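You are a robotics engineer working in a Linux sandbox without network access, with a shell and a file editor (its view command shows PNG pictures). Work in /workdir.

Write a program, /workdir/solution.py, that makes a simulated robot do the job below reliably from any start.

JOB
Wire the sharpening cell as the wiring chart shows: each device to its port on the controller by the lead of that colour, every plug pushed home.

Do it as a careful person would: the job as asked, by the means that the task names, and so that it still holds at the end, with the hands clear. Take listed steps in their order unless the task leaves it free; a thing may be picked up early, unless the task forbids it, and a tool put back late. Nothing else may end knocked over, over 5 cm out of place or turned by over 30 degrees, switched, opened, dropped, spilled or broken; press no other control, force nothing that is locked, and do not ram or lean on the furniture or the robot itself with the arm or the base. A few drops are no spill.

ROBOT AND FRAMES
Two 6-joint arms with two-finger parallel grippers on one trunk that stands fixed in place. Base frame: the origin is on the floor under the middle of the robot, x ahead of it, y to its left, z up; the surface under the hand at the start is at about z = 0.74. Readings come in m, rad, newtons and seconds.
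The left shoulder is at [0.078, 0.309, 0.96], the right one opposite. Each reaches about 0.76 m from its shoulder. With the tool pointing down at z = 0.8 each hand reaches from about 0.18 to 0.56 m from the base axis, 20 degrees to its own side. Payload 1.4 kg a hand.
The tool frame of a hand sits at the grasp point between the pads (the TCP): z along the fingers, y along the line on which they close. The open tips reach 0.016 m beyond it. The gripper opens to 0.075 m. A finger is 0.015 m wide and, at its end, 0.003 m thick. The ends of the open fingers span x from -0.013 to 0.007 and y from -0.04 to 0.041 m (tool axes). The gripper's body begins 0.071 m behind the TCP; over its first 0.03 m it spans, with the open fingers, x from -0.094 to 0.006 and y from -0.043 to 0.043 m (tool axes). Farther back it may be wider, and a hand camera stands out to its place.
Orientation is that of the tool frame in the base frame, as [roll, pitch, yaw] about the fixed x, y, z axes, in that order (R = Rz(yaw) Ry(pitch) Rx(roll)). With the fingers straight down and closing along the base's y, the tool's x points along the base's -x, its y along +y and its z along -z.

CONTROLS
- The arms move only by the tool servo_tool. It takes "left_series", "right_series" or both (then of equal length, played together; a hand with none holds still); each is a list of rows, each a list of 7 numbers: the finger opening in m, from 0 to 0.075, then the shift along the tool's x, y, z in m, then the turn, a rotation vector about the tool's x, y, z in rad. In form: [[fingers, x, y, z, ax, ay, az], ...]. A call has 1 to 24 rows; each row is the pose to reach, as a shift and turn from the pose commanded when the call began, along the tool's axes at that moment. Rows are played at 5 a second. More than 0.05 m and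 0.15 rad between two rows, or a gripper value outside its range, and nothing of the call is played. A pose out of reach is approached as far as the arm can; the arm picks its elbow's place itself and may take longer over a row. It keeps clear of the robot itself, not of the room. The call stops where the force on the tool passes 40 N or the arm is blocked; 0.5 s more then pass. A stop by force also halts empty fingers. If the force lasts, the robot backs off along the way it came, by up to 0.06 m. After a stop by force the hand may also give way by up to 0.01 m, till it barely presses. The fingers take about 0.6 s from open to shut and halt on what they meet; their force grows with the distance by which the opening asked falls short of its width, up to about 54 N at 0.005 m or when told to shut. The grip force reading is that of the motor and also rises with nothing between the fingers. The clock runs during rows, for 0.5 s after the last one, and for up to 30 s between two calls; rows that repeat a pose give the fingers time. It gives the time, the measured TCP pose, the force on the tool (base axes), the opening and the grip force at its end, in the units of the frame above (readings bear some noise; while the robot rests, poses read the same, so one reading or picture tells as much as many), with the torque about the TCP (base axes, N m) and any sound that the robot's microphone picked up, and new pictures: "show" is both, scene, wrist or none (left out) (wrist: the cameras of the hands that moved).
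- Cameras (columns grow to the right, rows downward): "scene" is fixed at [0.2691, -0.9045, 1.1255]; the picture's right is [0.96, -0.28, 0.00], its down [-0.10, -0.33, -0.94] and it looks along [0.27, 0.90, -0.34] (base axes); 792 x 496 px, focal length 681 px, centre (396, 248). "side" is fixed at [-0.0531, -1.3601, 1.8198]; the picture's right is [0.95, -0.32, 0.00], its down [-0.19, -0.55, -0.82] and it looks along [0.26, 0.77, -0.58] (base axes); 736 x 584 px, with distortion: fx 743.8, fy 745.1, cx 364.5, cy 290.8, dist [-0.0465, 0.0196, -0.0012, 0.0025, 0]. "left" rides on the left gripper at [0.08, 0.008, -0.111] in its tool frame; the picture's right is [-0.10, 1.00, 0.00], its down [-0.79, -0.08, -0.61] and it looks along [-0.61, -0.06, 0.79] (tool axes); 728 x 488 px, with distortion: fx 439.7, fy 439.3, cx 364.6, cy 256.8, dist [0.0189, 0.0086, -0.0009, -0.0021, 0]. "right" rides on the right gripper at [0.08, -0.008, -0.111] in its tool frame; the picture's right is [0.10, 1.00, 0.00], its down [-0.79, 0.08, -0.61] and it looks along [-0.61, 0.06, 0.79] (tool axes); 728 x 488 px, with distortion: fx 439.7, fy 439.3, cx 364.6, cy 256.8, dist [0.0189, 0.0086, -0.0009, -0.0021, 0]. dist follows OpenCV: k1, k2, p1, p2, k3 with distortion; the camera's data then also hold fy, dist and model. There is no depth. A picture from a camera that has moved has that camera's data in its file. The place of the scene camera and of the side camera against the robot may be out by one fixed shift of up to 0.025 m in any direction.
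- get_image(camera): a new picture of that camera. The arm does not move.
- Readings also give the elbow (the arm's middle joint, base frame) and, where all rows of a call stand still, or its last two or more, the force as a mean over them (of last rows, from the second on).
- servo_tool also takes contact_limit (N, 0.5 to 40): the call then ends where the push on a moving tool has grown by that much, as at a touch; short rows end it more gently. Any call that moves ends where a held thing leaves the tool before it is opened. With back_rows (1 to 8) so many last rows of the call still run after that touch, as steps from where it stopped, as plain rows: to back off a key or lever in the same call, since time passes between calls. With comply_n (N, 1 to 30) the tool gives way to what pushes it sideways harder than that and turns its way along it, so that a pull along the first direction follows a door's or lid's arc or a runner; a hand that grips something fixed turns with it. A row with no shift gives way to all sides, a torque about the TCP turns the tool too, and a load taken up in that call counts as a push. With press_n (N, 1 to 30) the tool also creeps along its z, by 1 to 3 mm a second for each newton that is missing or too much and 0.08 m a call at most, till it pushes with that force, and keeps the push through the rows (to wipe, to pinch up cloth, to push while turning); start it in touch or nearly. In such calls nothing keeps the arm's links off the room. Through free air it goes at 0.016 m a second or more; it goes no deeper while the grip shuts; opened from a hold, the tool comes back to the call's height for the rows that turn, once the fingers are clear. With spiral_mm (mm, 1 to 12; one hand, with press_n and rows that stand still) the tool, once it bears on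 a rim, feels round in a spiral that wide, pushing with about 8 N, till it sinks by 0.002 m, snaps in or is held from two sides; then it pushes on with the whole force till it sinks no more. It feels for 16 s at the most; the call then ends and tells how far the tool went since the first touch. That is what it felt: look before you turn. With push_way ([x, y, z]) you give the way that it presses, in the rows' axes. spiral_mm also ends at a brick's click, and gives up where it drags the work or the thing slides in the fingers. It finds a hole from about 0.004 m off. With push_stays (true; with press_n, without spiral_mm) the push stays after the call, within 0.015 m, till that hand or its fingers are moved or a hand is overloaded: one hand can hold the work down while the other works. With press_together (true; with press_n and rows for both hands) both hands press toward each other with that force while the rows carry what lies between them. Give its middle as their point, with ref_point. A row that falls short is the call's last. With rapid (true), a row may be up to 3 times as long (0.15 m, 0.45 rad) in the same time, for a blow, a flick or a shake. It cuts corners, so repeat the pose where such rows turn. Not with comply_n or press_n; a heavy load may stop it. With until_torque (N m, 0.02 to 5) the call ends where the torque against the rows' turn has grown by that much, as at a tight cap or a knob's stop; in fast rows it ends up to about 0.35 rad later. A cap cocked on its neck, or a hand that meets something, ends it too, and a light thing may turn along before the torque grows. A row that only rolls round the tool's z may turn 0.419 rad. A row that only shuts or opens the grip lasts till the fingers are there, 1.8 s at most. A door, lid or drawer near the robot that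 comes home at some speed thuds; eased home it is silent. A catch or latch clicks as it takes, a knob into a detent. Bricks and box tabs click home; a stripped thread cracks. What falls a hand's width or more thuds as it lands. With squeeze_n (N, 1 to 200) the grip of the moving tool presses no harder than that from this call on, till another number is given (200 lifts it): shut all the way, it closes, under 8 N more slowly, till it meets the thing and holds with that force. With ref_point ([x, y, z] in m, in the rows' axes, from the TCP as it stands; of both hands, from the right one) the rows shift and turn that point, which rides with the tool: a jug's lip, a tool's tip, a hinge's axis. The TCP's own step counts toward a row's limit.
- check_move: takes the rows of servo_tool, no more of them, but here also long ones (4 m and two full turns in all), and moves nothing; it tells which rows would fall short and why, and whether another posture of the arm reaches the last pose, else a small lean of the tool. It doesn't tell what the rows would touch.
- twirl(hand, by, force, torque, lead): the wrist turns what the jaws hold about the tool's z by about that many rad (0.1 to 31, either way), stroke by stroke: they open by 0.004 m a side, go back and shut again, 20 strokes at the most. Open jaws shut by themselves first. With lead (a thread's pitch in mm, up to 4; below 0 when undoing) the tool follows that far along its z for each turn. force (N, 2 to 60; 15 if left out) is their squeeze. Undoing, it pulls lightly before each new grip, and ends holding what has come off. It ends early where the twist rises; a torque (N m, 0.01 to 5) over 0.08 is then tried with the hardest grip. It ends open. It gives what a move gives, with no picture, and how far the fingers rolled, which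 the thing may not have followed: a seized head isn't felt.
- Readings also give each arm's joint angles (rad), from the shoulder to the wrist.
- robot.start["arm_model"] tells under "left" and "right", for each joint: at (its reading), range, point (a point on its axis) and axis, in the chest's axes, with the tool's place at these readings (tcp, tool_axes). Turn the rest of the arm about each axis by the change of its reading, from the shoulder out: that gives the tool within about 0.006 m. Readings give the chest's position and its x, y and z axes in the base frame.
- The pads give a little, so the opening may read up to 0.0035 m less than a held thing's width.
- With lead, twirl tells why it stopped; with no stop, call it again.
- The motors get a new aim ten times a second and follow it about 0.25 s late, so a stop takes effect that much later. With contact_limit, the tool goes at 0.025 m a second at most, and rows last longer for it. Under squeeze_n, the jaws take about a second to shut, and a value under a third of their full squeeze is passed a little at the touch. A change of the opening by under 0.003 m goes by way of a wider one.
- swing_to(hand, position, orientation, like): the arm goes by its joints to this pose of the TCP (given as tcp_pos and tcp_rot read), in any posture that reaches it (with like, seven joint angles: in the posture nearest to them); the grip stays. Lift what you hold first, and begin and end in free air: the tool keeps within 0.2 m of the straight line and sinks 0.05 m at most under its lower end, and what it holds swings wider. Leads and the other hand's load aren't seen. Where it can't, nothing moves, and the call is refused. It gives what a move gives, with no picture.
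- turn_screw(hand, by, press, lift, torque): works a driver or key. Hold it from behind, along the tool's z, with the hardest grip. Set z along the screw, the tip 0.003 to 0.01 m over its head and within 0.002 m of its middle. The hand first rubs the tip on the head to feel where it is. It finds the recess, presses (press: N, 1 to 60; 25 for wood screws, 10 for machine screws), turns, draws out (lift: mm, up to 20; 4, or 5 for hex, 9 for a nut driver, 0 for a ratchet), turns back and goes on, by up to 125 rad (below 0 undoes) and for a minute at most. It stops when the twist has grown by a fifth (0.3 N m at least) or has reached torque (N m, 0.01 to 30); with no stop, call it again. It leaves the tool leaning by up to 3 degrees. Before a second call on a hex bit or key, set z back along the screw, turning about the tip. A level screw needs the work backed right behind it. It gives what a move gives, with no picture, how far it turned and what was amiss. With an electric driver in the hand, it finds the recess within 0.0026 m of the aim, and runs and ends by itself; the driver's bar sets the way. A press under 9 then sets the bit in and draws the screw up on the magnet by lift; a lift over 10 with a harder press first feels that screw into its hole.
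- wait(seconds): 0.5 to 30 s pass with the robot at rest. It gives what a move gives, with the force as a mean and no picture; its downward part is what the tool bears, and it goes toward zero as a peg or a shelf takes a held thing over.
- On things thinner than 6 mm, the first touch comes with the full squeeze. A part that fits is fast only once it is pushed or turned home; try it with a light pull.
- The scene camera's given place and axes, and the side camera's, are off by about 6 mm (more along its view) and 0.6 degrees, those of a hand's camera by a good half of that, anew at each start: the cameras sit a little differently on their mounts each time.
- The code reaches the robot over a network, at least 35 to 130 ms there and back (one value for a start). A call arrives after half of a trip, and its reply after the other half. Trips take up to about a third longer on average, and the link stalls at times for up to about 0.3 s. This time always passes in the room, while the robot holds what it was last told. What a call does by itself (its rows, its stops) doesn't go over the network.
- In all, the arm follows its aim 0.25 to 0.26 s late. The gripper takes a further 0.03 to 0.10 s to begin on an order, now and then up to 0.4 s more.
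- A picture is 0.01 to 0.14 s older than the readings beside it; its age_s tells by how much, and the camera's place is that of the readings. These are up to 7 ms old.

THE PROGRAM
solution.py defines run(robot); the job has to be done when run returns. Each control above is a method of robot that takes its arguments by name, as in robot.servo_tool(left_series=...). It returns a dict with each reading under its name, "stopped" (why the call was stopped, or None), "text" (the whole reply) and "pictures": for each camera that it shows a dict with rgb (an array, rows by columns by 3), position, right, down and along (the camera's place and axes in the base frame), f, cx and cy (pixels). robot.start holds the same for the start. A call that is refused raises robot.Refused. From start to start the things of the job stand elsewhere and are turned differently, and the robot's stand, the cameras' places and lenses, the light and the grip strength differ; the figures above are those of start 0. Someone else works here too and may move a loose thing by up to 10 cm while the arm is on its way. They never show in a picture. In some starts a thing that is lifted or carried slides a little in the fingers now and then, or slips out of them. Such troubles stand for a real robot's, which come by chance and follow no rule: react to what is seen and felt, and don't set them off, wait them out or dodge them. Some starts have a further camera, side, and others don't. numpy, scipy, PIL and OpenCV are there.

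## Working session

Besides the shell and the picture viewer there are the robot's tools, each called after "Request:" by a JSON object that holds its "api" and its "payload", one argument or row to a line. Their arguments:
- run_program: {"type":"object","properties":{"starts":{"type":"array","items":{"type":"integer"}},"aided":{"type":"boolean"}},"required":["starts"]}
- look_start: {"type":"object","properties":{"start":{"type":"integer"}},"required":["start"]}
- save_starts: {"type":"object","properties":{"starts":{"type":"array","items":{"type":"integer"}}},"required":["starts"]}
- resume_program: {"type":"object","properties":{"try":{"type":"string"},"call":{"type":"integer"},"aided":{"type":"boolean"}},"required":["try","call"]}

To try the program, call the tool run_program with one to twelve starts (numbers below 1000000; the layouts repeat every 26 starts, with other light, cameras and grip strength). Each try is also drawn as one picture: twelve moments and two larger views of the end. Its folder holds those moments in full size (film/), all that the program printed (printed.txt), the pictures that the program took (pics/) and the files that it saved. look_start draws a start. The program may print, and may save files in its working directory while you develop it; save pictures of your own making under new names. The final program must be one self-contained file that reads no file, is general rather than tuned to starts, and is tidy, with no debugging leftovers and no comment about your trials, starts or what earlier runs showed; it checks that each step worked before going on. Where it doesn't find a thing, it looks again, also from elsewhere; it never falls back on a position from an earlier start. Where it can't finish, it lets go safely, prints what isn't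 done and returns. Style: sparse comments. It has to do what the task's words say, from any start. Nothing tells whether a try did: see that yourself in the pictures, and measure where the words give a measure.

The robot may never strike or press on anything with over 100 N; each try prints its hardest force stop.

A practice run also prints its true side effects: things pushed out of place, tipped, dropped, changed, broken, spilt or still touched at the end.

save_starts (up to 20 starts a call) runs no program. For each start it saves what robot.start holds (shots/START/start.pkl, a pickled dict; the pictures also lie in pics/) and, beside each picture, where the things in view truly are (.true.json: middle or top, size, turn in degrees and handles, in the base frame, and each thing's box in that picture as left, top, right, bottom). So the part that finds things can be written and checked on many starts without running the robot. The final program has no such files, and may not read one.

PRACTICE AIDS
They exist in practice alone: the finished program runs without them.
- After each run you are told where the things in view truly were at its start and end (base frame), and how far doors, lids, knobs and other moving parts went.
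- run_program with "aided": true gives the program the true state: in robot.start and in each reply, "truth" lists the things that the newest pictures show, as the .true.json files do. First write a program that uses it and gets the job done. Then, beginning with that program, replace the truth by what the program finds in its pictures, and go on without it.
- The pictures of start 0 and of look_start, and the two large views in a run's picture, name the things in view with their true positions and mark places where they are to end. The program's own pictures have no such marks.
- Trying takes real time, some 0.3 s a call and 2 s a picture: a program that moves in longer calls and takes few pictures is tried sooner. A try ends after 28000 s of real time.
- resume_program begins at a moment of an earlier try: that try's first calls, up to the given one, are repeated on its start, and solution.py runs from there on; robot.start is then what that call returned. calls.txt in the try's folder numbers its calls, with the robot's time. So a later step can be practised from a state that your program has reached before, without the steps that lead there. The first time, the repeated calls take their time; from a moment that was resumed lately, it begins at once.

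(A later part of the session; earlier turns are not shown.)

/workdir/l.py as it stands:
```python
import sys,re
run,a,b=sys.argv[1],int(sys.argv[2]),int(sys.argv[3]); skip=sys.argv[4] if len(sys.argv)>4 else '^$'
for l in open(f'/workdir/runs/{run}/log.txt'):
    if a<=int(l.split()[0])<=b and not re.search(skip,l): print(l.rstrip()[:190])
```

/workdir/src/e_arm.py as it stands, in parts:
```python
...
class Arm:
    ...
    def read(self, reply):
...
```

View /workdir/tmp/m.png

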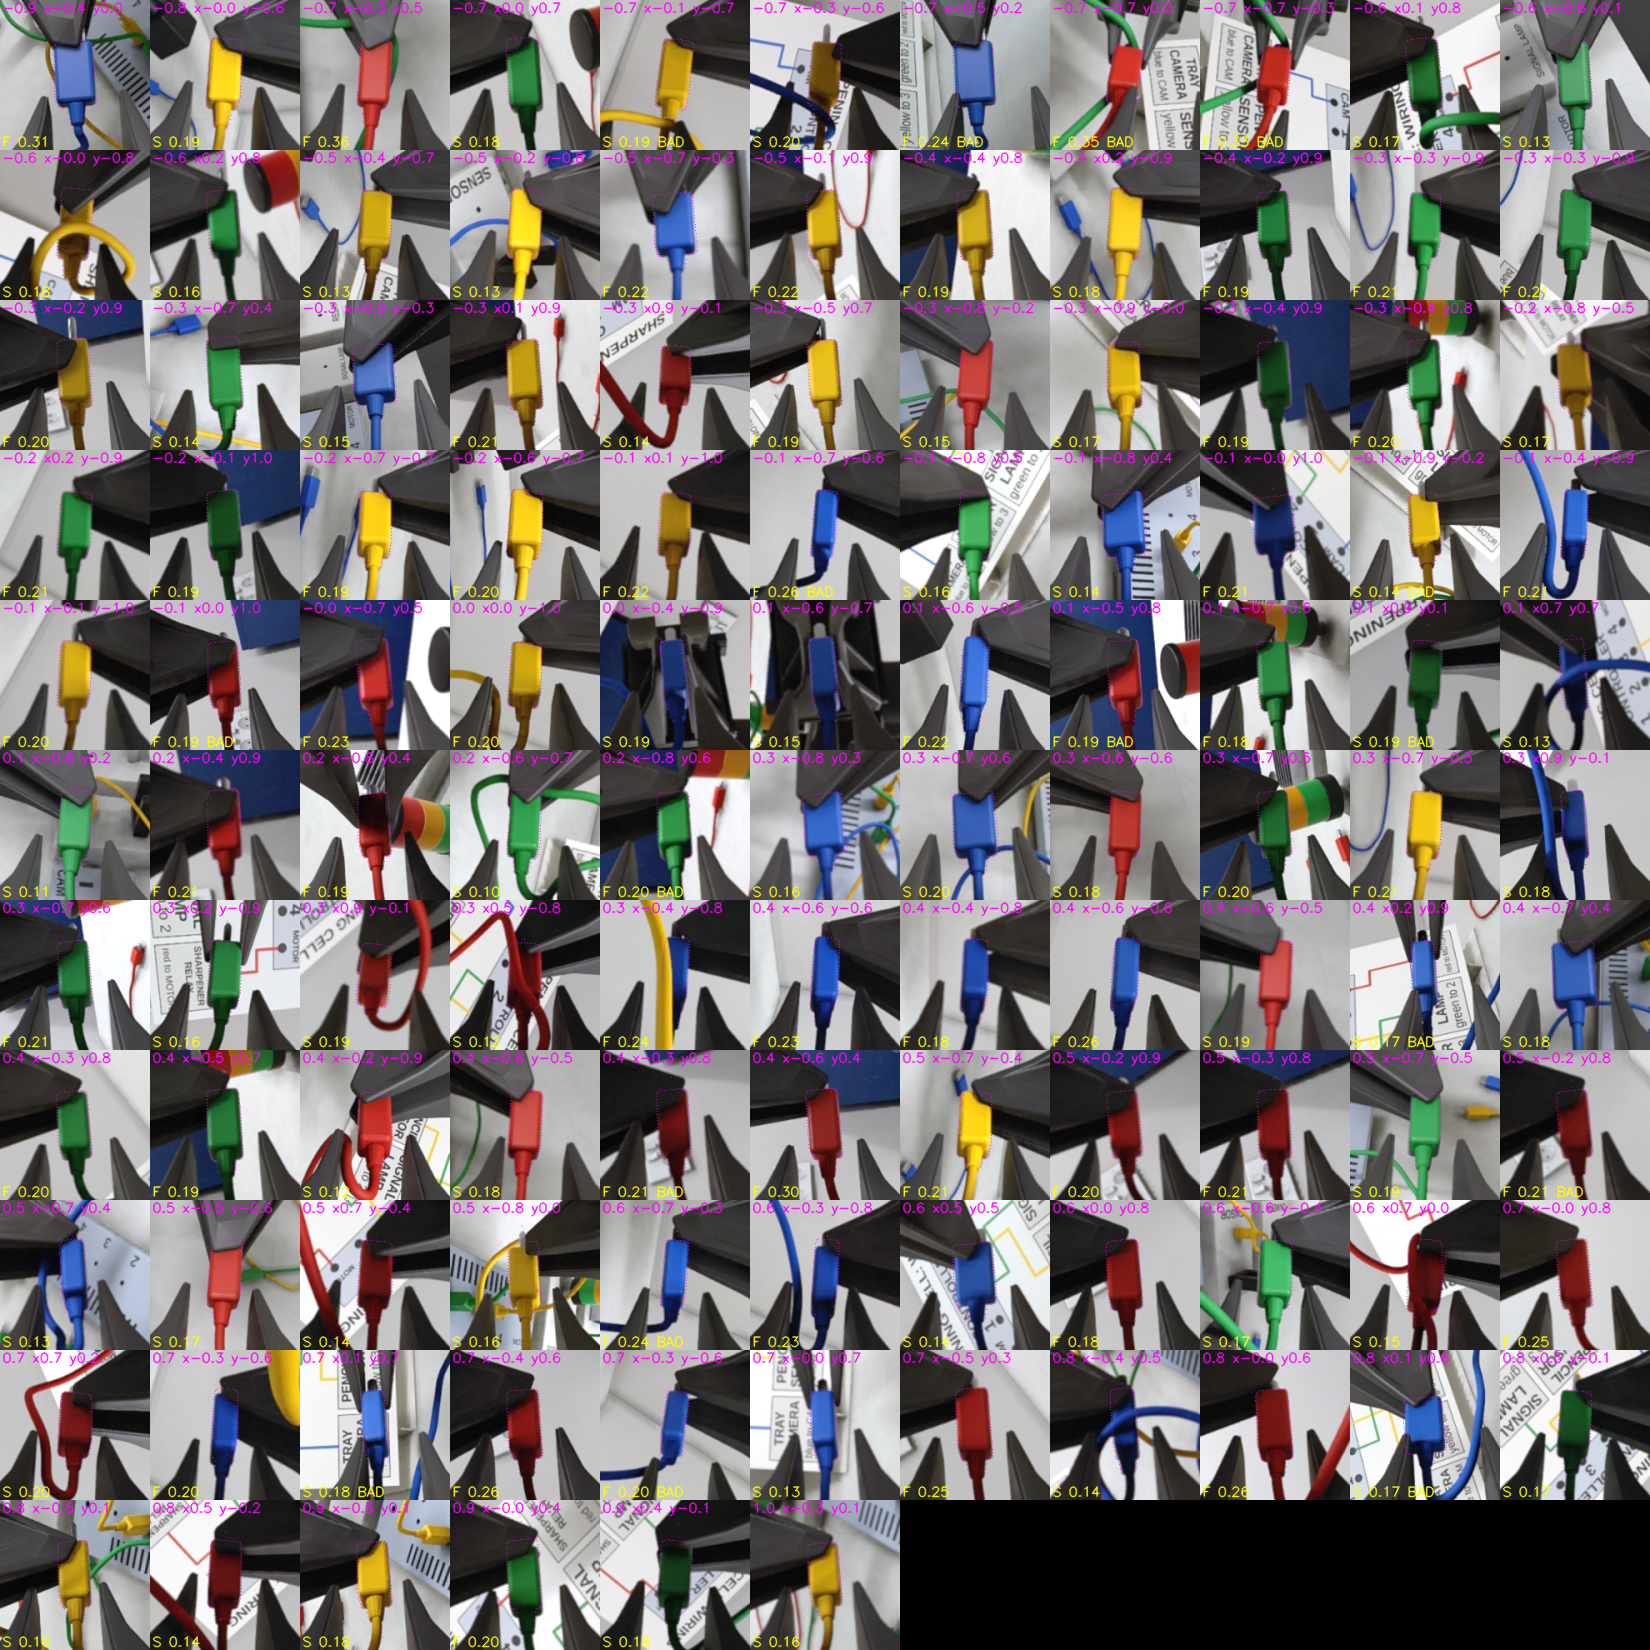

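```bash
cd /workdir && grep -h "heard" runs/030_start2/log.txt | cut -c1-80 | tr '\n' ';'; echo; grep -h -o "heard': '[a-z, ]*'" runs/0[23]*/log.txt | sort | uniq -c; grep -E "stands" runs/030_start{2,8,9,10,12,13}/log.txt | sed -E 's/runs.030_start//; s/.log.txt//; s/stands //; s/yaw.*//' | awk '{print}' | cut -c1-110 | grep -E "^2:|tilt [3-9] *$"; python3 l.py 030_start2 727 960 'fit |option|again|take|in hand|aim|lower' | grep -E "find|tow|shift" | cut -c1-150
```

```text
  96    ! servo_tool None {'heard': 'snap'}; 168    ! servo_tool None {'heard': 'snap'}; 244    ! servo_tool None {'heard': 'snap'}; 351    ! servo_tool None {'heard': 'snap'}; 445    ! servo_tool None {'heard': 'snap'}; 537    ! servo_tool None {'heard': 'snap'}; 606    ! servo_tool None {'heard': 'snap'}; 948    ! servo_tool None {'heard': 'snap'};
      2 heard': 'pop'
    129 heard': 'snap'
      2 heard': 'thud'
      1 heard': 'thud, thud, thud'
2: 957 camera (0.337 -0.451 0.159) tilt 2.87 0.87 0.05 TRUE (-2.8 -0.5 -0.8) tilt 2 
2: 957 sensor (0.302 -0.022 0.063) tilt 2.59 0.82 0 TRUE (-2.9 -0.1 -0.4) tilt 0 
2: 959 CAM (-0.032 0.333 0.305) tilt 6.51 0.70 0.04286 TRUE (-3.0 0.2 -0.7) tilt 1 
2: 959 2 (1.3 0.9 0.2) tilt 3.34 0.77 0.02899 TRUE (-1.8 0.8 -0.3) tilt 1 
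2: 959 3 (1.3 0.9 0.1) tilt 1.89 0.65 0.01449 TRUE (-1.8 0.8 -0.4) tilt 0 
2: 959 MOTOR (5.3 -2.8 0.7) tilt 4.97 1.00 0 TRUE (1.3 -1.9 -2.3) tilt 4 
2: 962 lamp (1.9 0.8 0.2) tilt 1.61 0.82 0 TRUE (-1.3 0.7 -0.3) tilt 1 
2: 962 relay (2.8 -1.5 0.4) tilt 5.21 0.88 0 TRUE (-0.285 -0.519 0.357) tilt 3 
13:1155 camera (-2.9 1.2 -0.1) tilt 3.86 0.38 0.33 TRUE (-3.3 0.2 -2.1) tilt 3 
13:1157 camera (5.9 -0.3 0.7) tilt 10.96 0.51 0.35 TRUE (5.5 -1.4 -1.3) tilt 3 
13:1160 camera (1.1 3.0 0.4) tilt 4.24 0.75 0.14 TRUE (0.8 2.0 -1.6) tilt 3 
 727 shift red (0.546 -0.048 0.748) 641 57 1.90
 736 tow right (0.522 -0.052 0.818) (-1.3 -0.3 0.2) gap 0.002
 736 tow to (0.577 -0.197 0.767) 1.72
 743 find red 0 right [] 1 TRUE [0.406, -0.086, 0.787] t4 y-20.0 z[0.763, 0.811] [0.577, -0.13, 0.747] t90 y-111.0 z[0.74, 0.755]
 745 find red 1 right ['(0.574 -0.128 0.747)'] 0 TRUE [0.406, -0.086, 0.787] t4 y-20.0 z[0.763, 0.811] [0.577, -0.13, 0.747] t90 y-111.0 z[0.74, 0.755
 805 find red 0 right [] 1 TRUE [0.405, -0.085, 0.787] t1 y-21.0 z[0.764, 0.81] [0.525, -0.065, 0.749] t90 y-78.0 z[0.74, 0.758]
 808 find red 1 right ['(0.521 -0.064 0.749)'] 1 TRUE [0.405, -0.085, 0.787] t1 y-21.0 z[0.764, 0.81] [0.525, -0.065, 0.749] t90 y-78.0 z[0.74, 0.758]
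 830 find red 0 right [] 1 TRUE [0.405, -0.085, 0.787] t1 y-21.0 z[0.764, 0.81] [0.526, -0.065, 0.749] t90 y-76.0 z[0.74, 0.758]
 833 find red 1 right ['(0.522 -0.064 0.748)'] 3 TRUE [0.405, -0.085, 0.787] t1 y-21.0 z[0.764, 0.81] [0.526, -0.065, 0.749] t90 y-76.0 z[0.74, 0.758]
 852 shift red (0.522 -0.064 0.748) 693 60 3.06
 859 tow right (0.488 -0.078 0.755) (0.3 3.7 1.0) gap 0.0022
 859 tow to (0.537 -0.207 0.764) 1.71
 866 find red 0 right [] 1 TRUE [0.406, -0.086, 0.787] t4 y-23.0 z[0.763, 0.811] [0.555, -0.199, 0.747] t89 y-18.0 z[0.74, 0.754]
 868 find red 1 right ['(0.551 -0.198 0.747)'] 0 TRUE [0.406, -0.086, 0.787] t4 y-23.0 z[0.763, 0.811] [0.555, -0.199, 0.747] t89 y-18.0 z[0.74, 0.754
```

```bash
cd /workdir && python3 - <<'E'
import glob,re
rows=[]
for f in sorted(glob.glob('/workdir/runs/030_start*/log.txt')):
    L=open(f).read().split('\n')
    for i,l in enumerate(L):
        w=l.split()
        if len(w)>1 and w[1]=='insert':
            lo=[m for m in L[i+1:i+12] if ' lower ' in m][:2]; pu=next((m for m in L[i+1:i+14] if ' push ' in m),None)
            if len(lo)<2 or not pu: continue
            t=[x for x in lo[0].split('TRUE')[0].split()[2:]][-1].split(','); tr=re.search(r'TRUE \((\S+) (\S+) (\S+)\)',lo[0])
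            u=[x for x in lo[1].split('TRUE')[0].split()[2:]][-1].split(',')
            ho=[m for m in L[i+1:i+12] if ' hole ' in m][-1].split()[2:4]
            ok='True' in pu.split('TRUE')[0]
            rows.append((ok,f.split('/')[-2][9:],w[0],w[3],w[4][0],'lev',t[2],'true',round(float(t[2])-float(tr.group(3)),1),'lat',t[0],t[1],'| 2nd',*u,*ho))
import numpy as np
g=np.array([[float(r[6]),r[8]] for r in rows if r[0]]); print(len(g),np.percentile(g,[0,5,25,50,75,95,100],axis=0).T)
for r in rows:
    if not r[0]: print(*r[1:])
E
```

```text
76 [[-6.2   -2.3   -0.45   0.75   1.9    3.3    9.2  ]
 [-7.    -0.5   -0.5   -0.45   0.     0.025  2.   ]]
10 76 3 r lev 1.5 true -0.5 lat 1.1 -0.3 | 2nd 0.7 1.1 -0.9 True 18
10 465 CAM l lev 2.4 true 0.0 lat 1.1 -0.5 | 2nd 1.9 -0.4 -0.5 True 7
11 75 3 l lev 1.6 true -0.5 lat -0.2 0.7 | 2nd -0.5 -1.7 -0.4 True 12
11 510 camera l lev -0.2 true 0.0 lat -0.7 0.7 | 2nd 1.8 1.4 0.2 True 1
12 155 lamp r lev 7.1 true 9.5 lat 0.8 -0.1 | 2nd -0.5 0.3 -6.3 True 5
12 295 3 l lev 4.1 true 2.5 lat 1.1 -0.9 | 2nd 0.7 -0.7 -2.4 False 10
16 172 lamp l lev -0.5 true -0.4 lat -8.9 27.2 | 2nd 2.1 18.3 0.6 True 2
16 255 lamp l lev -11.6 true -12.0 lat -11.2 58.1 | 2nd -11.0 64.9 -3.9 False 1
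16 450 sensor l lev 1.6 true -0.5 lat 0.5 -1.1 | 2nd 3.5 -1.4 0.1 True 8
16 555 CAM r lev -0.6 true -0.0 lat 0.8 1.1 | 2nd -0.3 -0.1 -0.2 True 8
16 867 MOTOR l lev 3.9 true 0.0 lat 1.1 -2.2 | 2nd 0.8 -1.8 -0.3 True 3
16 1202 relay r lev 0.9 true 0.0 lat 3.2 9.4 | 2nd 3.4 8.9 0.6 True 1
16 1287 relay r lev 1.2 true 0.0 lat -3.1 5.1 | 2nd -2.7 3.5 -0.6 True 2
18 629 CAM l lev 2.5 true 0.0 lat 0.5 -1.7 | 2nd -0.8 -2.3 -0.4 True 6
18 1441 MOTOR l lev 3.1 true 0.0 lat -6.0 -6.8 | 2nd -7.1 -6.7 -0.8 True 2
18 1535 MOTOR l lev 1.7 true 0.0 lat -3.3 -3.7 | 2nd -4.4 -5.0 3.1 True 5
18 1633 MOTOR l lev 2.8 true 0.1 lat -1.7 -4.9 | 2nd -2.4 -4.2 0.6 True 6
8 548 sensor r lev 2.4 true -0.5 lat 2.7 3.6 | 2nd 0.2 0.5 0.6 True 1
8 703 2 l lev -1.4 true -0.5 lat -0.7 0.3 | 2nd -2.5 1.2 -0.1 True 11
8 775 2 l lev -1.1 true -0.5 lat 0.4 -2.1 | 2nd -1.3 0.5 -0.2 True 14
8 858 2 l lev -1.3 true -0.5 lat -0.9 -0.3 | 2nd -0.5 -0.4 -0.1 True 9
9 145 lamp r lev 2.9 true 2.5 lat -0.2 0.1 | 2nd -0.7 -0.1 -1.7 True 8
9 423 CAM r lev -2.4 true 0.0 lat 0.9 1.5 | 2nd 1.4 1.2 0.9 True 8
9 543 camera l lev 1.6 true 0.0 lat 0.4 0.5 | 2nd 0.6 -0.3 -0.1 True 1
```

```bash
cd /workdir && wc -l src/*.py && cat sub.py && cat src/a_kin.py src/e_arm.py
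```

```text
   162 src/a_kin.py
   257 src/b_vision.py
   195 src/c_calib.py
   101 src/d_room.py
   292 src/e_arm.py
   248 src/f_plan.py
   218 src/g_find.py
   305 src/h_hands.py
   276 src/i_job.py
    86 src/x_dev.py
  2140 total
def sub(f,a,b):
    f='/workdir/src/'+f
    s=open(f).read()
    assert s.count(a)==1,(f,s.count(a),a)
    open(f,'w').write(s.replace(a,b))
def part(f,a,b,new):
    f='/workdir/src/'+f
    s=open(f).read(); i=s.index(a); j=s.index(b,i+1) if b else len(s)
    open(f,'w').write(s[:i]+new+s[j:])
from collections import namedtuple
from functools import lru_cache
from itertools import combinations, permutations, product

import cv2
import numpy as np
from scipy.ndimage import map_coordinates
from scipy.spatial import cKDTree
from scipy.spatial.transform import Rotation as Rot

JOINTS = [0, 1, 3, 4, 5, 6]
DOWN = np.diag([-1.0, 1.0, -1.0])
EX, EY, EZ = np.eye(3)
DEG = np.pi / 180


def norm(v):
    return float(np.linalg.norm(v))


def unit(v):
    return np.asarray(v, float) / (norm(v) + 1e-12)


def rot(w):
    return cv2.Rodrigues(np.asarray(w, float).reshape(3))[0]


def rotvec(R):
    return Rot.from_matrix(R).as_rotvec()


def turns(axis, angles):
    angles = np.asarray(angles, float)
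    return Rot.from_rotvec(np.outer(angles.ravel(), axis)).as_matrix().reshape(angles.shape + (3, 3))


def frame(R, p):
    R, p = np.asarray(R), np.asarray(p)
    T = np.zeros(np.broadcast_shapes(R.shape[:-2], p.shape[:-1]) + (4, 4))
    T[..., :3, :3], T[..., :3, 3], T[..., 3, 3] = R, p, 1
    return T


def shifted(T, d):
    return frame(T[..., :3, :3], T[..., :3, 3] + d)


def backed(T, distance):
    return shifted(T, -distance * T[..., :3, 2])


def inv(T):
    R = np.swapaxes(T[..., :3, :3], -1, -2)
    return frame(R, -(R @ T[..., :3, 3:])[..., 0])


def apply(T, p):
    p = np.asarray(p, float)
    return p @ np.swapaxes(T[..., :3, :3], -1, -2) + (T[..., None, :3, 3] if p.ndim > 1 else T[..., :3, 3])


def cheapest(options):
    return min(options, key=lambda option: option[0])


def squared(M):
    u, _, vt = np.linalg.svd(M)
    return u @ vt


def between(A, B, s):
    R = rot(s * rotvec(B[:3, :3] @ A[:3, :3].T)) @ A[:3, :3]
    return frame(R, A[:3, 3] + s * (B[:3, 3] - A[:3, 3]))


def apart(A, B):
    return norm(A[:3, 3] - B[:3, 3]), norm(rotvec(A[:3, :3] @ B[:3, :3].T))


def attitude(yaw=0.0, lean=0.0, side=0.0):
    """Fingers down, leaned away from the camera's side, then sideways, then turned about the vertical."""
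    return turns(EZ, yaw) @ turns(EX, side) @ turns(-EY, lean) @ DOWN


class Chain:
    """Kinematics of one arm in the base frame."""

    def __init__(self, model, chest):
        self.q0 = np.array(model['at'])[JOINTS]
        self.lo, self.hi = np.array(model['range'])[JOINTS].T
        self.point = np.array(model['point'])[JOINTS] + chest
        self.axis = np.array([unit(a) for a in np.array(model['axis'])[JOINTS]])
        self.T0 = frame(squared(np.array(model['tool_axes']).T), np.array(model['tcp']) + chest)
        self.square = np.array([0, 0, 1, 1, 1, 0]) * np.pi / 2
        T, p, a = self.links(self.square)
        self.signs = np.sign([a[0, 2], a[4, 0], a[5, 2]])
        self.foot = p[0, :2]
        wrist = np.array([p[5, 0], p[5, 1], p[4, 2]])
        self.wrist = apply(inv(T), wrist)
        self.drop = p[3, 2] - p[4, 2]
        self.shoulder = np.array([p[1, 0] - p[0, 0], p[1, 2]])
        self.upper, self.fore = norm(p[2] - p[1]), norm(p[3] - p[2])
        self.crook = np.arctan2(p[3, 0] - p[2, 0], p[3, 2] - p[2, 2])
        self.lo[2] = max(self.lo[2], np.pi / 2 - self.crook + 0.42)

    def links(self, q):
        R, p = np.eye(3), np.zeros(3)
        points, axes = np.zeros((6, 3)), np.zeros((6, 3))
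        for i in range(6):
            points[i], axes[i] = R @ self.point[i] + p, R @ self.axis[i]
            R = R @ rot(self.axis[i] * (q[i] - self.q0[i]))
            p = points[i] - R @ self.point[i]
        return frame(R, p) @ self.T0, points, axes

    def fk(self, q):
        return self.links(q)[0]

    def jacobian(self, q):
        T, points, axes = self.links(q)
        return T, np.vstack([np.cross(axes, T[:3, 3] - points).T, axes.T])

    def ik(self, T):
        """Elbow-up joint angles for one pose or many, limits unchecked; NaN beyond the arm's length."""
        w = apply(T, self.wrist)
        dx, dy = w[..., 0] - self.foot[0], w[..., 1] - self.foot[1]
        yaw = np.arctan2(dy, dx)
        M = turns(-EZ, yaw) @ T[..., :3, :3] @ DOWN
        pitch, side = np.arctan2(M[..., 0, 2], M[..., 2, 2]), np.arcsin(np.clip(-M[..., 1, 2], -1, 1))
        roll = np.arctan2(M[..., 1, 0], M[..., 1, 1])
        r = np.hypot(dx, dy) + self.drop * np.sin(pitch) - self.shoulder[0]
        z = w[..., 2] + self.drop * np.cos(pitch) - self.shoulder[1]
        c = (r * r + z * z - self.upper ** 2 - self.fore ** 2) / (2 * self.upper * self.fore)
        bend = np.arccos(np.where(np.abs(c) < 0.975, c, np.nan))
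        lift = np.arctan2(r, z) - np.arctan2(self.fore * np.sin(bend), self.upper + self.fore * c)
        elbow = bend - self.crook
        s = self.signs
        return self.square + np.stack([s[0] * yaw, lift, elbow, pitch - lift - elbow, s[1] * side, s[2] * roll], -1)

    def skeleton(self, q):
        """For many postures: the tool's pose, and the places of the elbow and the two wrist joints."""
        yaw, lift, elbow, pitch, side, roll = (q - self.square).T
        yaw, side, roll, pitch = yaw * self.signs[0], side * self.signs[1], roll * self.signs[2], pitch + lift + elbow
        angles = np.c_[lift, lift + elbow + self.crook, pitch]
        lengths = [self.upper, self.fore, -self.drop]
        r = self.shoulder[0] + np.cumsum(np.sin(angles) * lengths, 1)
        z = self.shoulder[1] + np.cumsum(np.cos(angles) * lengths, 1)
        points = np.stack([self.foot[0] + r * np.cos(yaw)[:, None], self.foot[1] + r * np.sin(yaw)[:, None], z], -1)
        R = turns(EZ, yaw) @ turns(EY, pitch) @ turns(EX, side) @ turns(EZ, roll) @ DOWN
        return frame(R, points[:, 2] - R @ self.wrist), points

    def margin(self, q):
        return np.nan_to_num(np.minimum(q - self.lo, self.hi - q).min(-1), nan=-1.0)

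    def weight_torque(self, q):
        T, p, a = self.links(q)
        parts = [(1.3, (p[1] + p[2]) / 2, 1), (1.0, (p[2] + p[3]) / 2, 2), (1.2, apply(T, [-0.044, 0, -0.15]), 5)]
        tau = np.zeros(6)
        for mass, centre, last in parts:
            d = centre - p[:last + 1]
            tau[:last + 1] += 9.8 * mass * (d[:, 0] * a[:last + 1, 1] - d[:, 1] * a[:last + 1, 0])
        return tau
OPEN = 0.075
TAIL, LEASH = np.array([0, 0, -0.05]), 0.26
# How far a joint's aim must lead it before it moves, backward and forward: unloaded, and per N m of load.
FRICTION = np.array([[-9.5, -7.5, -9.0, -9.5, -11.0, -11.0], [9.0, 5.8, 5.0, 8.0, 11.0, 10.5]]) / 1000
LOAD_FRICTION = np.array([[0, -2.4, -1.6, -12.0, -45.0, 0], [0, 1.7, 1.8, 8.5, 42.0, 0]]) / 1000
PLAY = np.array([0.003, 0, 0, 0, 0, 0])
JITTER = np.array([0.0015, 0.0028, 0.0038, 0.003, 0.0022, 0.0022])
SUBSETS = np.array([[k >> j & 1 for j in range(6)] for k in range(1, 64)])
STIFFNESS = np.array([80.0, 80, 80, 10, 10, 10])


class Setback(Exception):
    """A step did not work out; the job may try again."""


class Awkward(Setback):
    """A plug cannot be picked up as it lies."""


TROUBLE = (Setback, ArithmeticError, LookupError, ValueError, cv2.error)


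class Arm:
    """One arm, driven through its joints' friction. Poses are true ones, by the calibration."""

    def __init__(self, robot, hand, chain, room):
        self.robot, self.hand, self.chain, self.room, self.cal = robot, hand, chain, room, room.cal
        self.other = self.plug = None
        self.side = 1 if hand == 'left' else -1
        self.q, self.motors, self.way = chain.q0.copy(), chain.q0.copy(), np.zeros(6)
        self.aim, self.aim_q = chain.fk(chain.q0), chain.q0.copy()
        self.grit = np.ones((2, 6))
        self.opening, self.snapped = OPEN, False
        self.read(robot.start)

    def read(self, reply):
        hand = self.hand
        q = np.array(reply[hand + '_joint angles'])[JOINTS]
        T, J = self.chain.jacobian(q)
        R = Rot.from_euler('xyz', reply[hand + '_tcp_rot']).as_matrix()
        trust = np.array([1 / 0.00015] * 3 + [1 / 0.001] * 3)
        e = np.r_[reply[hand + '_tcp_pos'] - T[:3, 3], rotvec(R @ T[:3, :3].T)] * trust
        J = J * trust[:, None]
        q = q + np.linalg.solve(J.T @ J + np.eye(6) / 0.0008 ** 2, J.T @ e)
        # Which side of its play each joint lies on: the one that it is pulled to, or else as far as it has crossed.
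        lag = self.aim_q - q
        self.way = np.where(np.abs(lag) > 0.006, np.sign(lag), np.clip(self.way + (q - self.motors) / 0.003, -1, 1))
        self.motors, self.q, self.reply = q, q - PLAY * self.way, reply
        self.gap, self.force = reply[hand + '_finger_gap'], np.array(reply[hand + '_wrist_force'])
        self.snapped |= 'snap' in str(reply.get('heard'))

    @property
    def T(self):
        return self.cal.tool(self.hand, self.q, self.way)

    def joints(self, T, margin=0.03):
        q = self.cal.joints(self.hand, T)
        return q if self.chain.margin(q) > margin else None

    def postures(self, T):
        return self.chain.ik(inv(self.cal.foot(self.hand)) @ T) - self.cal.x[self.hand][:6]

    def lumps(self, q):
        """For many postures: the tool's pose, and spheres round the hand and the forearm."""
        T, points = self.chain.skeleton(q + self.cal.x[self.hand][:6])
        foot = self.cal.foot(self.hand)
        T, points = foot @ T, apply(foot, points)
        forearm = points[:, :1] + np.linspace(0, 1, 4)[:, None] * (points[:, 1:2] - points[:, :1])
        return T, np.concatenate([placed(T, hand_lumps(self.side)), np.insert(forearm, 3, 0.05, axis=2)], 1)

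    def admitted(self, q):
        """For many postures: whether the robot lets the camera come that near to its stand."""
        camera = apply(self.chain.skeleton(q)[0], hand_lumps(self.side)[-1, :3])
        return (camera[:, 0] > 0.195) | (camera[:, 2] > 0.88) | (np.abs(camera[:, 1]) > 0.46)

    def bent(self, q, points, force):
        """For many postures: the aims with which a point of the tool bears down with a force."""
        heights = [(self.chain.skeleton(q + 0.001 * d)[0] @ np.insert(points, 3, 1, axis=1)[..., None])[:, 2, 0]
                   for d in np.eye(7, 6)]
        return q - (heights[:6] - heights[6]).T / 0.001 * force / STIFFNESS

    def clearance(self, q, alone=False):
        T, lumps = self.lumps(q)
        parts = np.concatenate([placed(T, hand_balls(self.side, round(self.opening, 3))[::3]), lumps[:, 3:]], 1)
        if self.plug is not None:
            parts = np.concatenate([parts, placed(T @ self.plug, np.array([[0, 0, 0.02, 0.012]]))], 1)
        room = np.minimum(self.room.clearance(parts), parts[..., 2] - parts[..., 3] - TABLE).min(1)
        shoulder = np.r_[self.chain.foot, self.chain.shoulder[1]]
        upper = shoulder + np.array([0, 0.25, 0.5])[:, None] * (lumps[:, -4:-3, :3] - shoulder)
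        own = np.concatenate([np.insert(upper, 3, (0.07, 0.05, 0.045), axis=2), 0 * lumps[:, :1] + [*shoulder[:2], 0.9, 0.075]], 1)
        room = np.minimum(room, gaps(parts[:, :-5], own).min((1, 2)))
        other = 1.0 if alone else gaps(lumps, self.other.lumps(self.other.q[None])[1]).min((1, 2))
        return np.minimum(np.minimum(room, other), np.where(self.admitted(q), 1.0, -0.01))

    def slide(self, q, shift):
        """Postures that lead from q along a straight shift, the hand leaning where the joints need it."""
        path, count = [q], int(np.ceil(norm(shift) / 0.02))
        for _ in range(count):
            J = self.chain.jacobian(path[-1])[1] * np.array([1, 1, 1, 0.06, 0.06, 0.06])[:, None]
            free = np.ones(6, bool)
            for _ in range(3):
                step = np.linalg.solve((J * free).T @ (J * free) + 3e-5 * np.eye(6), shift / count @ (J * free)[:3])
                free &= ~((path[-1] + step < self.chain.lo + 0.04) & (step < 0)
                          | (path[-1] + step > self.chain.hi - 0.04) & (step > 0))
            path.append(path[-1] + step * free)
        return path

    def column(self, q, level):
        rise = level - self.cal.tool(self.hand, q)[2, 3]
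        return self.slide(q, rise * EZ) if rise > 0.005 else [q]

    def span(self, T):
        """For many poses of the tool: how far the held plug's cable has to reach to its other, seated end."""
        if self.plug is None or self.room.anchor is None:
            return np.zeros(T.shape[:-2])
        return np.linalg.norm(apply(T @ self.plug, TAIL) - self.room.anchor, axis=-1)

    def route(self, start, goal):
        """Two postures by way of which the arm gets from start to goal without touching anything."""
        rng = np.random.default_rng(0)
        ends = np.array([start, goal])
        need = min(0.025, self.clearance(ends).min() - 0.002)
        leash = max(LEASH, self.span(self.lumps(ends)[0]).max() + 0.005)
        share = np.linspace(0, 1, 9)[:-1, None]
        options = []
        for spread, count in ((0, 1), (0.1, 80), (0.2, 120), (0.35, 200), (0.6, 300)):
            vias = start + np.outer([1 / 3, 2 / 3], goal - start) + spread * rng.normal(size=(count, 2, 6))
            vias = np.clip(vias, self.chain.lo + 0.04, self.chain.hi - 0.04)
            stops = np.insert(vias, [0, 2], ends, axis=1)
            paths = (stops[:, :-1, None] + share * np.diff(stops, axis=1)[:, :, None]).reshape(-1, 6)
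            poses = self.lumps(paths)[0].reshape(count, -1, 4, 4)
            places, pull = poses[..., :3, 3], np.maximum(self.span(poses).max(1) - leash, 0)
            cost = (np.linalg.norm(np.diff(places, axis=1), axis=2).sum(1) + 30 * pull
                    + 0.05 * np.linalg.norm(np.diff(stops, axis=1), axis=2).sum(1))
            cost[self.clearance(paths).reshape(count, -1).min(1) < need] = np.inf
            cost[places[..., 2].min(1) < places[0, [0, -1], 2].min() - 0.03] = np.inf
            best = cost.argmin()
            if np.isfinite(cost[best]):
                options.append((cost[best], list(vias[best])))
                if pull[best] < 0.003:
                    break
        if not options:
            raise Setback('the %s arm finds no free way' % self.hand)
        return cheapest(options)[1]

    def travel(self, goal, pace=0.035, short_by=(0, 0, 0), level=CRUISE):
        """Goes up, over and down to a pose, or to one that is shifted from it."""
        q = self.joints(goal, 0.0)
        if q is None:
            raise Setback('the %s arm cannot reach a pose' % self.hand)
        up, down = self.column(self.q, level), self.column(self.slide(q, np.array(short_by))[-1], level)[::-1]
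        if self.follow(up[1:] + self.route(up[-1], down[0]) + down, pace):
            raise Setback('the %s arm was stopped on its way' % self.hand)

    def play(self, aims, **options):
        """Plays joint aims as rows; returns why the robot stopped, or None."""
        for first in range(0, len(aims), 16):
            poses = [self.chain.fk(q) for q in aims[first:first + 16]]
            rows = [[self.opening, *D[:3, 3], *rotvec(D[:3, :3])] for D in (inv(self.aim) @ T for T in poses)]
            try:
                reply = self.robot.servo_tool(**{self.hand + '_series': np.array(rows).tolist()}, **options)
            except self.robot.Refused:
                reply = dict(self.reply, stopped='refused')
            self.aim, self.aim_q = poses[-1], aims[first + len(poses) - 1]
            self.read(reply)
            self.other.read(reply)
            if reply['stopped'] or any('out of reach' in key for key in reply):
                self.other.rest()
                self.rest(*() if 'now the measured' in str(reply['stopped']) else (0.005, 0.015, 0.03))
                return reply['stopped'] or 'out of reach'
        return None

    def rest(self, *retreats):
        """Makes the commanded pose a known one again after a stop, a little farther from the stand if it must be."""
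        for shift in (0.0, *retreats):
            self.aim_q = self.slide(self.motors, np.array([shift, 0, shift]))[-1].copy()
            self.aim = self.chain.fk(self.aim_q)
            try:
                reply = self.robot.swing_to(
                    hand=self.hand, position=self.aim[:3, 3].tolist(), like=list(self.reply[self.hand + '_joint angles']),
                    orientation=Rot.from_matrix(self.aim[:3, :3]).as_euler('xyz').tolist())
            except self.robot.Refused:
                continue
            self.other.read(reply)
            return self.read(reply)
        self.aim, self.aim_q = self.chain.fk(self.motors), self.motors

    def steps(self, start, end, pace):
        """Joint values from start to end, so close that no row passes the pace (m) or the turning limit."""
        count = 1
        while True:
            qs = [start + (end - start) * k / count for k in range(count + 1)]
            poses = [self.chain.fk(q) for q in qs]
            worst = max(max(d / pace, a / min(0.13, 6 * pace)) for d, a in map(apart, poses, poses[1:]))
            if worst <= 1:
                return qs[1:]
            count = max(count + 1, int(np.ceil(count * worst)))

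    def slack(self, q):
        return (FRICTION + LOAD_FRICTION * np.abs(self.chain.weight_torque(q))) * self.grit

    def lead(self, q, step):
        """How far the aims must lie beyond q + step for the joints to make that step."""
        back, forth = self.slack(q)
        return np.where(step > 0, forth, -back) * np.tanh(step / (0.7 * JITTER))

    def learn_friction(self, before, step):
        lag, moved = self.aim_q - self.q, (self.q - before) * np.sign(step)
        for side, edge in enumerate(self.slack(self.q)):
            telling = (step * edge > 0) & ((moved > 0.003) | (lag / edge > 1))
            self.grit[side] = np.clip(self.grit[side] * np.where(telling, 0.5 + 0.5 * lag / edge, 1), 0.5, 1.6)

    def follow(self, path, pace=0.03, **options):
        """Goes through motor angles, leading each joint by its friction."""
        aims, last, aim = [], self.q, self.aim_q
        self.grit += (1 - self.grit) * min(0.2 + 2 * norm(path[-1] - last), 0.8)
        for goal in path:
            step = goal - last
            for q in self.steps(last, goal, pace):
                ahead = np.clip(q + self.lead(q, step), self.chain.lo + 0.002, self.chain.hi - 0.002)
                aims += self.steps(aim, ahead, 0.045)
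                last, aim = q, aims[-1]
        before = self.q
        stopped = self.play(aims + [aim], **options)
        if not stopped:
            self.learn_friction(before, step * (np.abs(step) > 0.004))
        return stopped

    def move(self, goal, pace=0.03, within=None):
        """Goes straight to a pose."""
        start = self.T
        d, a = apart(start, goal)
        count = int(np.ceil(max(d / 0.025, a / 0.2, 1)))
        path = [self.joints(between(start, goal, k / count), 0.0) for k in range(1, count + 1)]
        if path[-1] is None:
            raise Setback('the %s arm cannot reach a pose' % self.hand)
        if self.follow([q for q in path if q is not None], pace) or within and self.settle(goal, within):
            raise Setback('the %s arm was stopped on its way' % self.hand)

    def withdraw(self, back, rise=0.0, pace=0.012):
        self.follow(self.slide(self.q, rise * EZ - back * self.T[:3, 2])[1:], pace)

    def settle(self, goal, within, point=(0, 0, 0.01), tries=7):
        """Nudges the joints until a point of the tool is where the goal pose has it, within so much along each axis."""
        scale = 1 / np.r_[within * np.ones(3), [0.04] * 3]
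        for _ in range(tries):
            T = self.T
            e = np.r_[apply(goal, point) - apply(T, point), rotvec(goal[:3, :3] @ T[:3, :3].T)] * scale
            if VERBOSE[0]: say('  settle', e / scale * 1e3, 'lag', (self.aim_q - self.q) * 1e3)  #D
            if norm(e) < 1:
                break
            _, p, a = self.chain.links(self.q)
            J = np.vstack([np.cross(a, apply(T, point) - p).T, a.T]) * scale[:, None] * SUBSETS[:, None]
            Jt = np.swapaxes(J, 1, 2)
            steps = np.linalg.solve(Jt @ J + np.eye(6) * 30, (Jt @ e)[..., None])
            jitter = np.minimum(JITTER, 0.6 * np.abs(steps[..., 0]) + 0.3 * JITTER)
            expected = ((J @ steps)[..., 0] - e) ** 2 + ((J * jitter[:, None]) ** 2).sum(2)
            step = 0.9 * steps[expected.sum(1).argmin(), :, 0]
            before, slack = self.q, self.slack(self.q)
            aim = before + np.where(step != 0, step + self.lead(before, step), np.clip(self.aim_q - before, *0.6 * slack))
            stopped = self.play(self.steps(self.aim_q, aim, 0.045) + [aim])
            if stopped:
                return stopped
            self.learn_friction(before, step)
        return None

    def press(self, force, point, ahead=0.002):
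        """Bears straight down with a point of the tool."""
        T, p, a = self.chain.links(self.q)
        J = np.vstack([np.cross(a, apply(T, point) - p).T, a.T])
        step = np.linalg.solve(J, [0, 0, -ahead, 0, 0, 0])
        aim = self.q + step + self.lead(self.q, step) - J[2] * force / STIFFNESS
        return self.play(self.steps(self.aim_q, aim, 0.018) + [aim])

    def relax(self):
        for share in (0.5, 0.0):
            self.play(self.steps(self.aim_q, self.q + share * (self.aim_q - self.q), 0.018))

    def grip(self, opening, rows=2, **options):
        self.opening = opening
        return self.play([self.aim_q] * rows, **options)

    def look(self):
        view = View(self.robot.get_image(camera=self.hand)['pictures'][self.hand])
        view.hand, view.q, view.way = self.hand, self.q.copy(), self.way.copy()
        self.cal.locate(view)
        view.hands = placed(inv(view.T), np.vstack([
            placed(arm.T, hand_balls(arm.side, round(arm.gap + 0.001, 4), True) + [0, 0, 0, margin])
            for arm, margin in ((self, 0.0007), (self.other, 0.003))]))
        view.blocks = self.room.blocks(plugs=False)
        view.call = CALLS[0]  #D
        return view
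```

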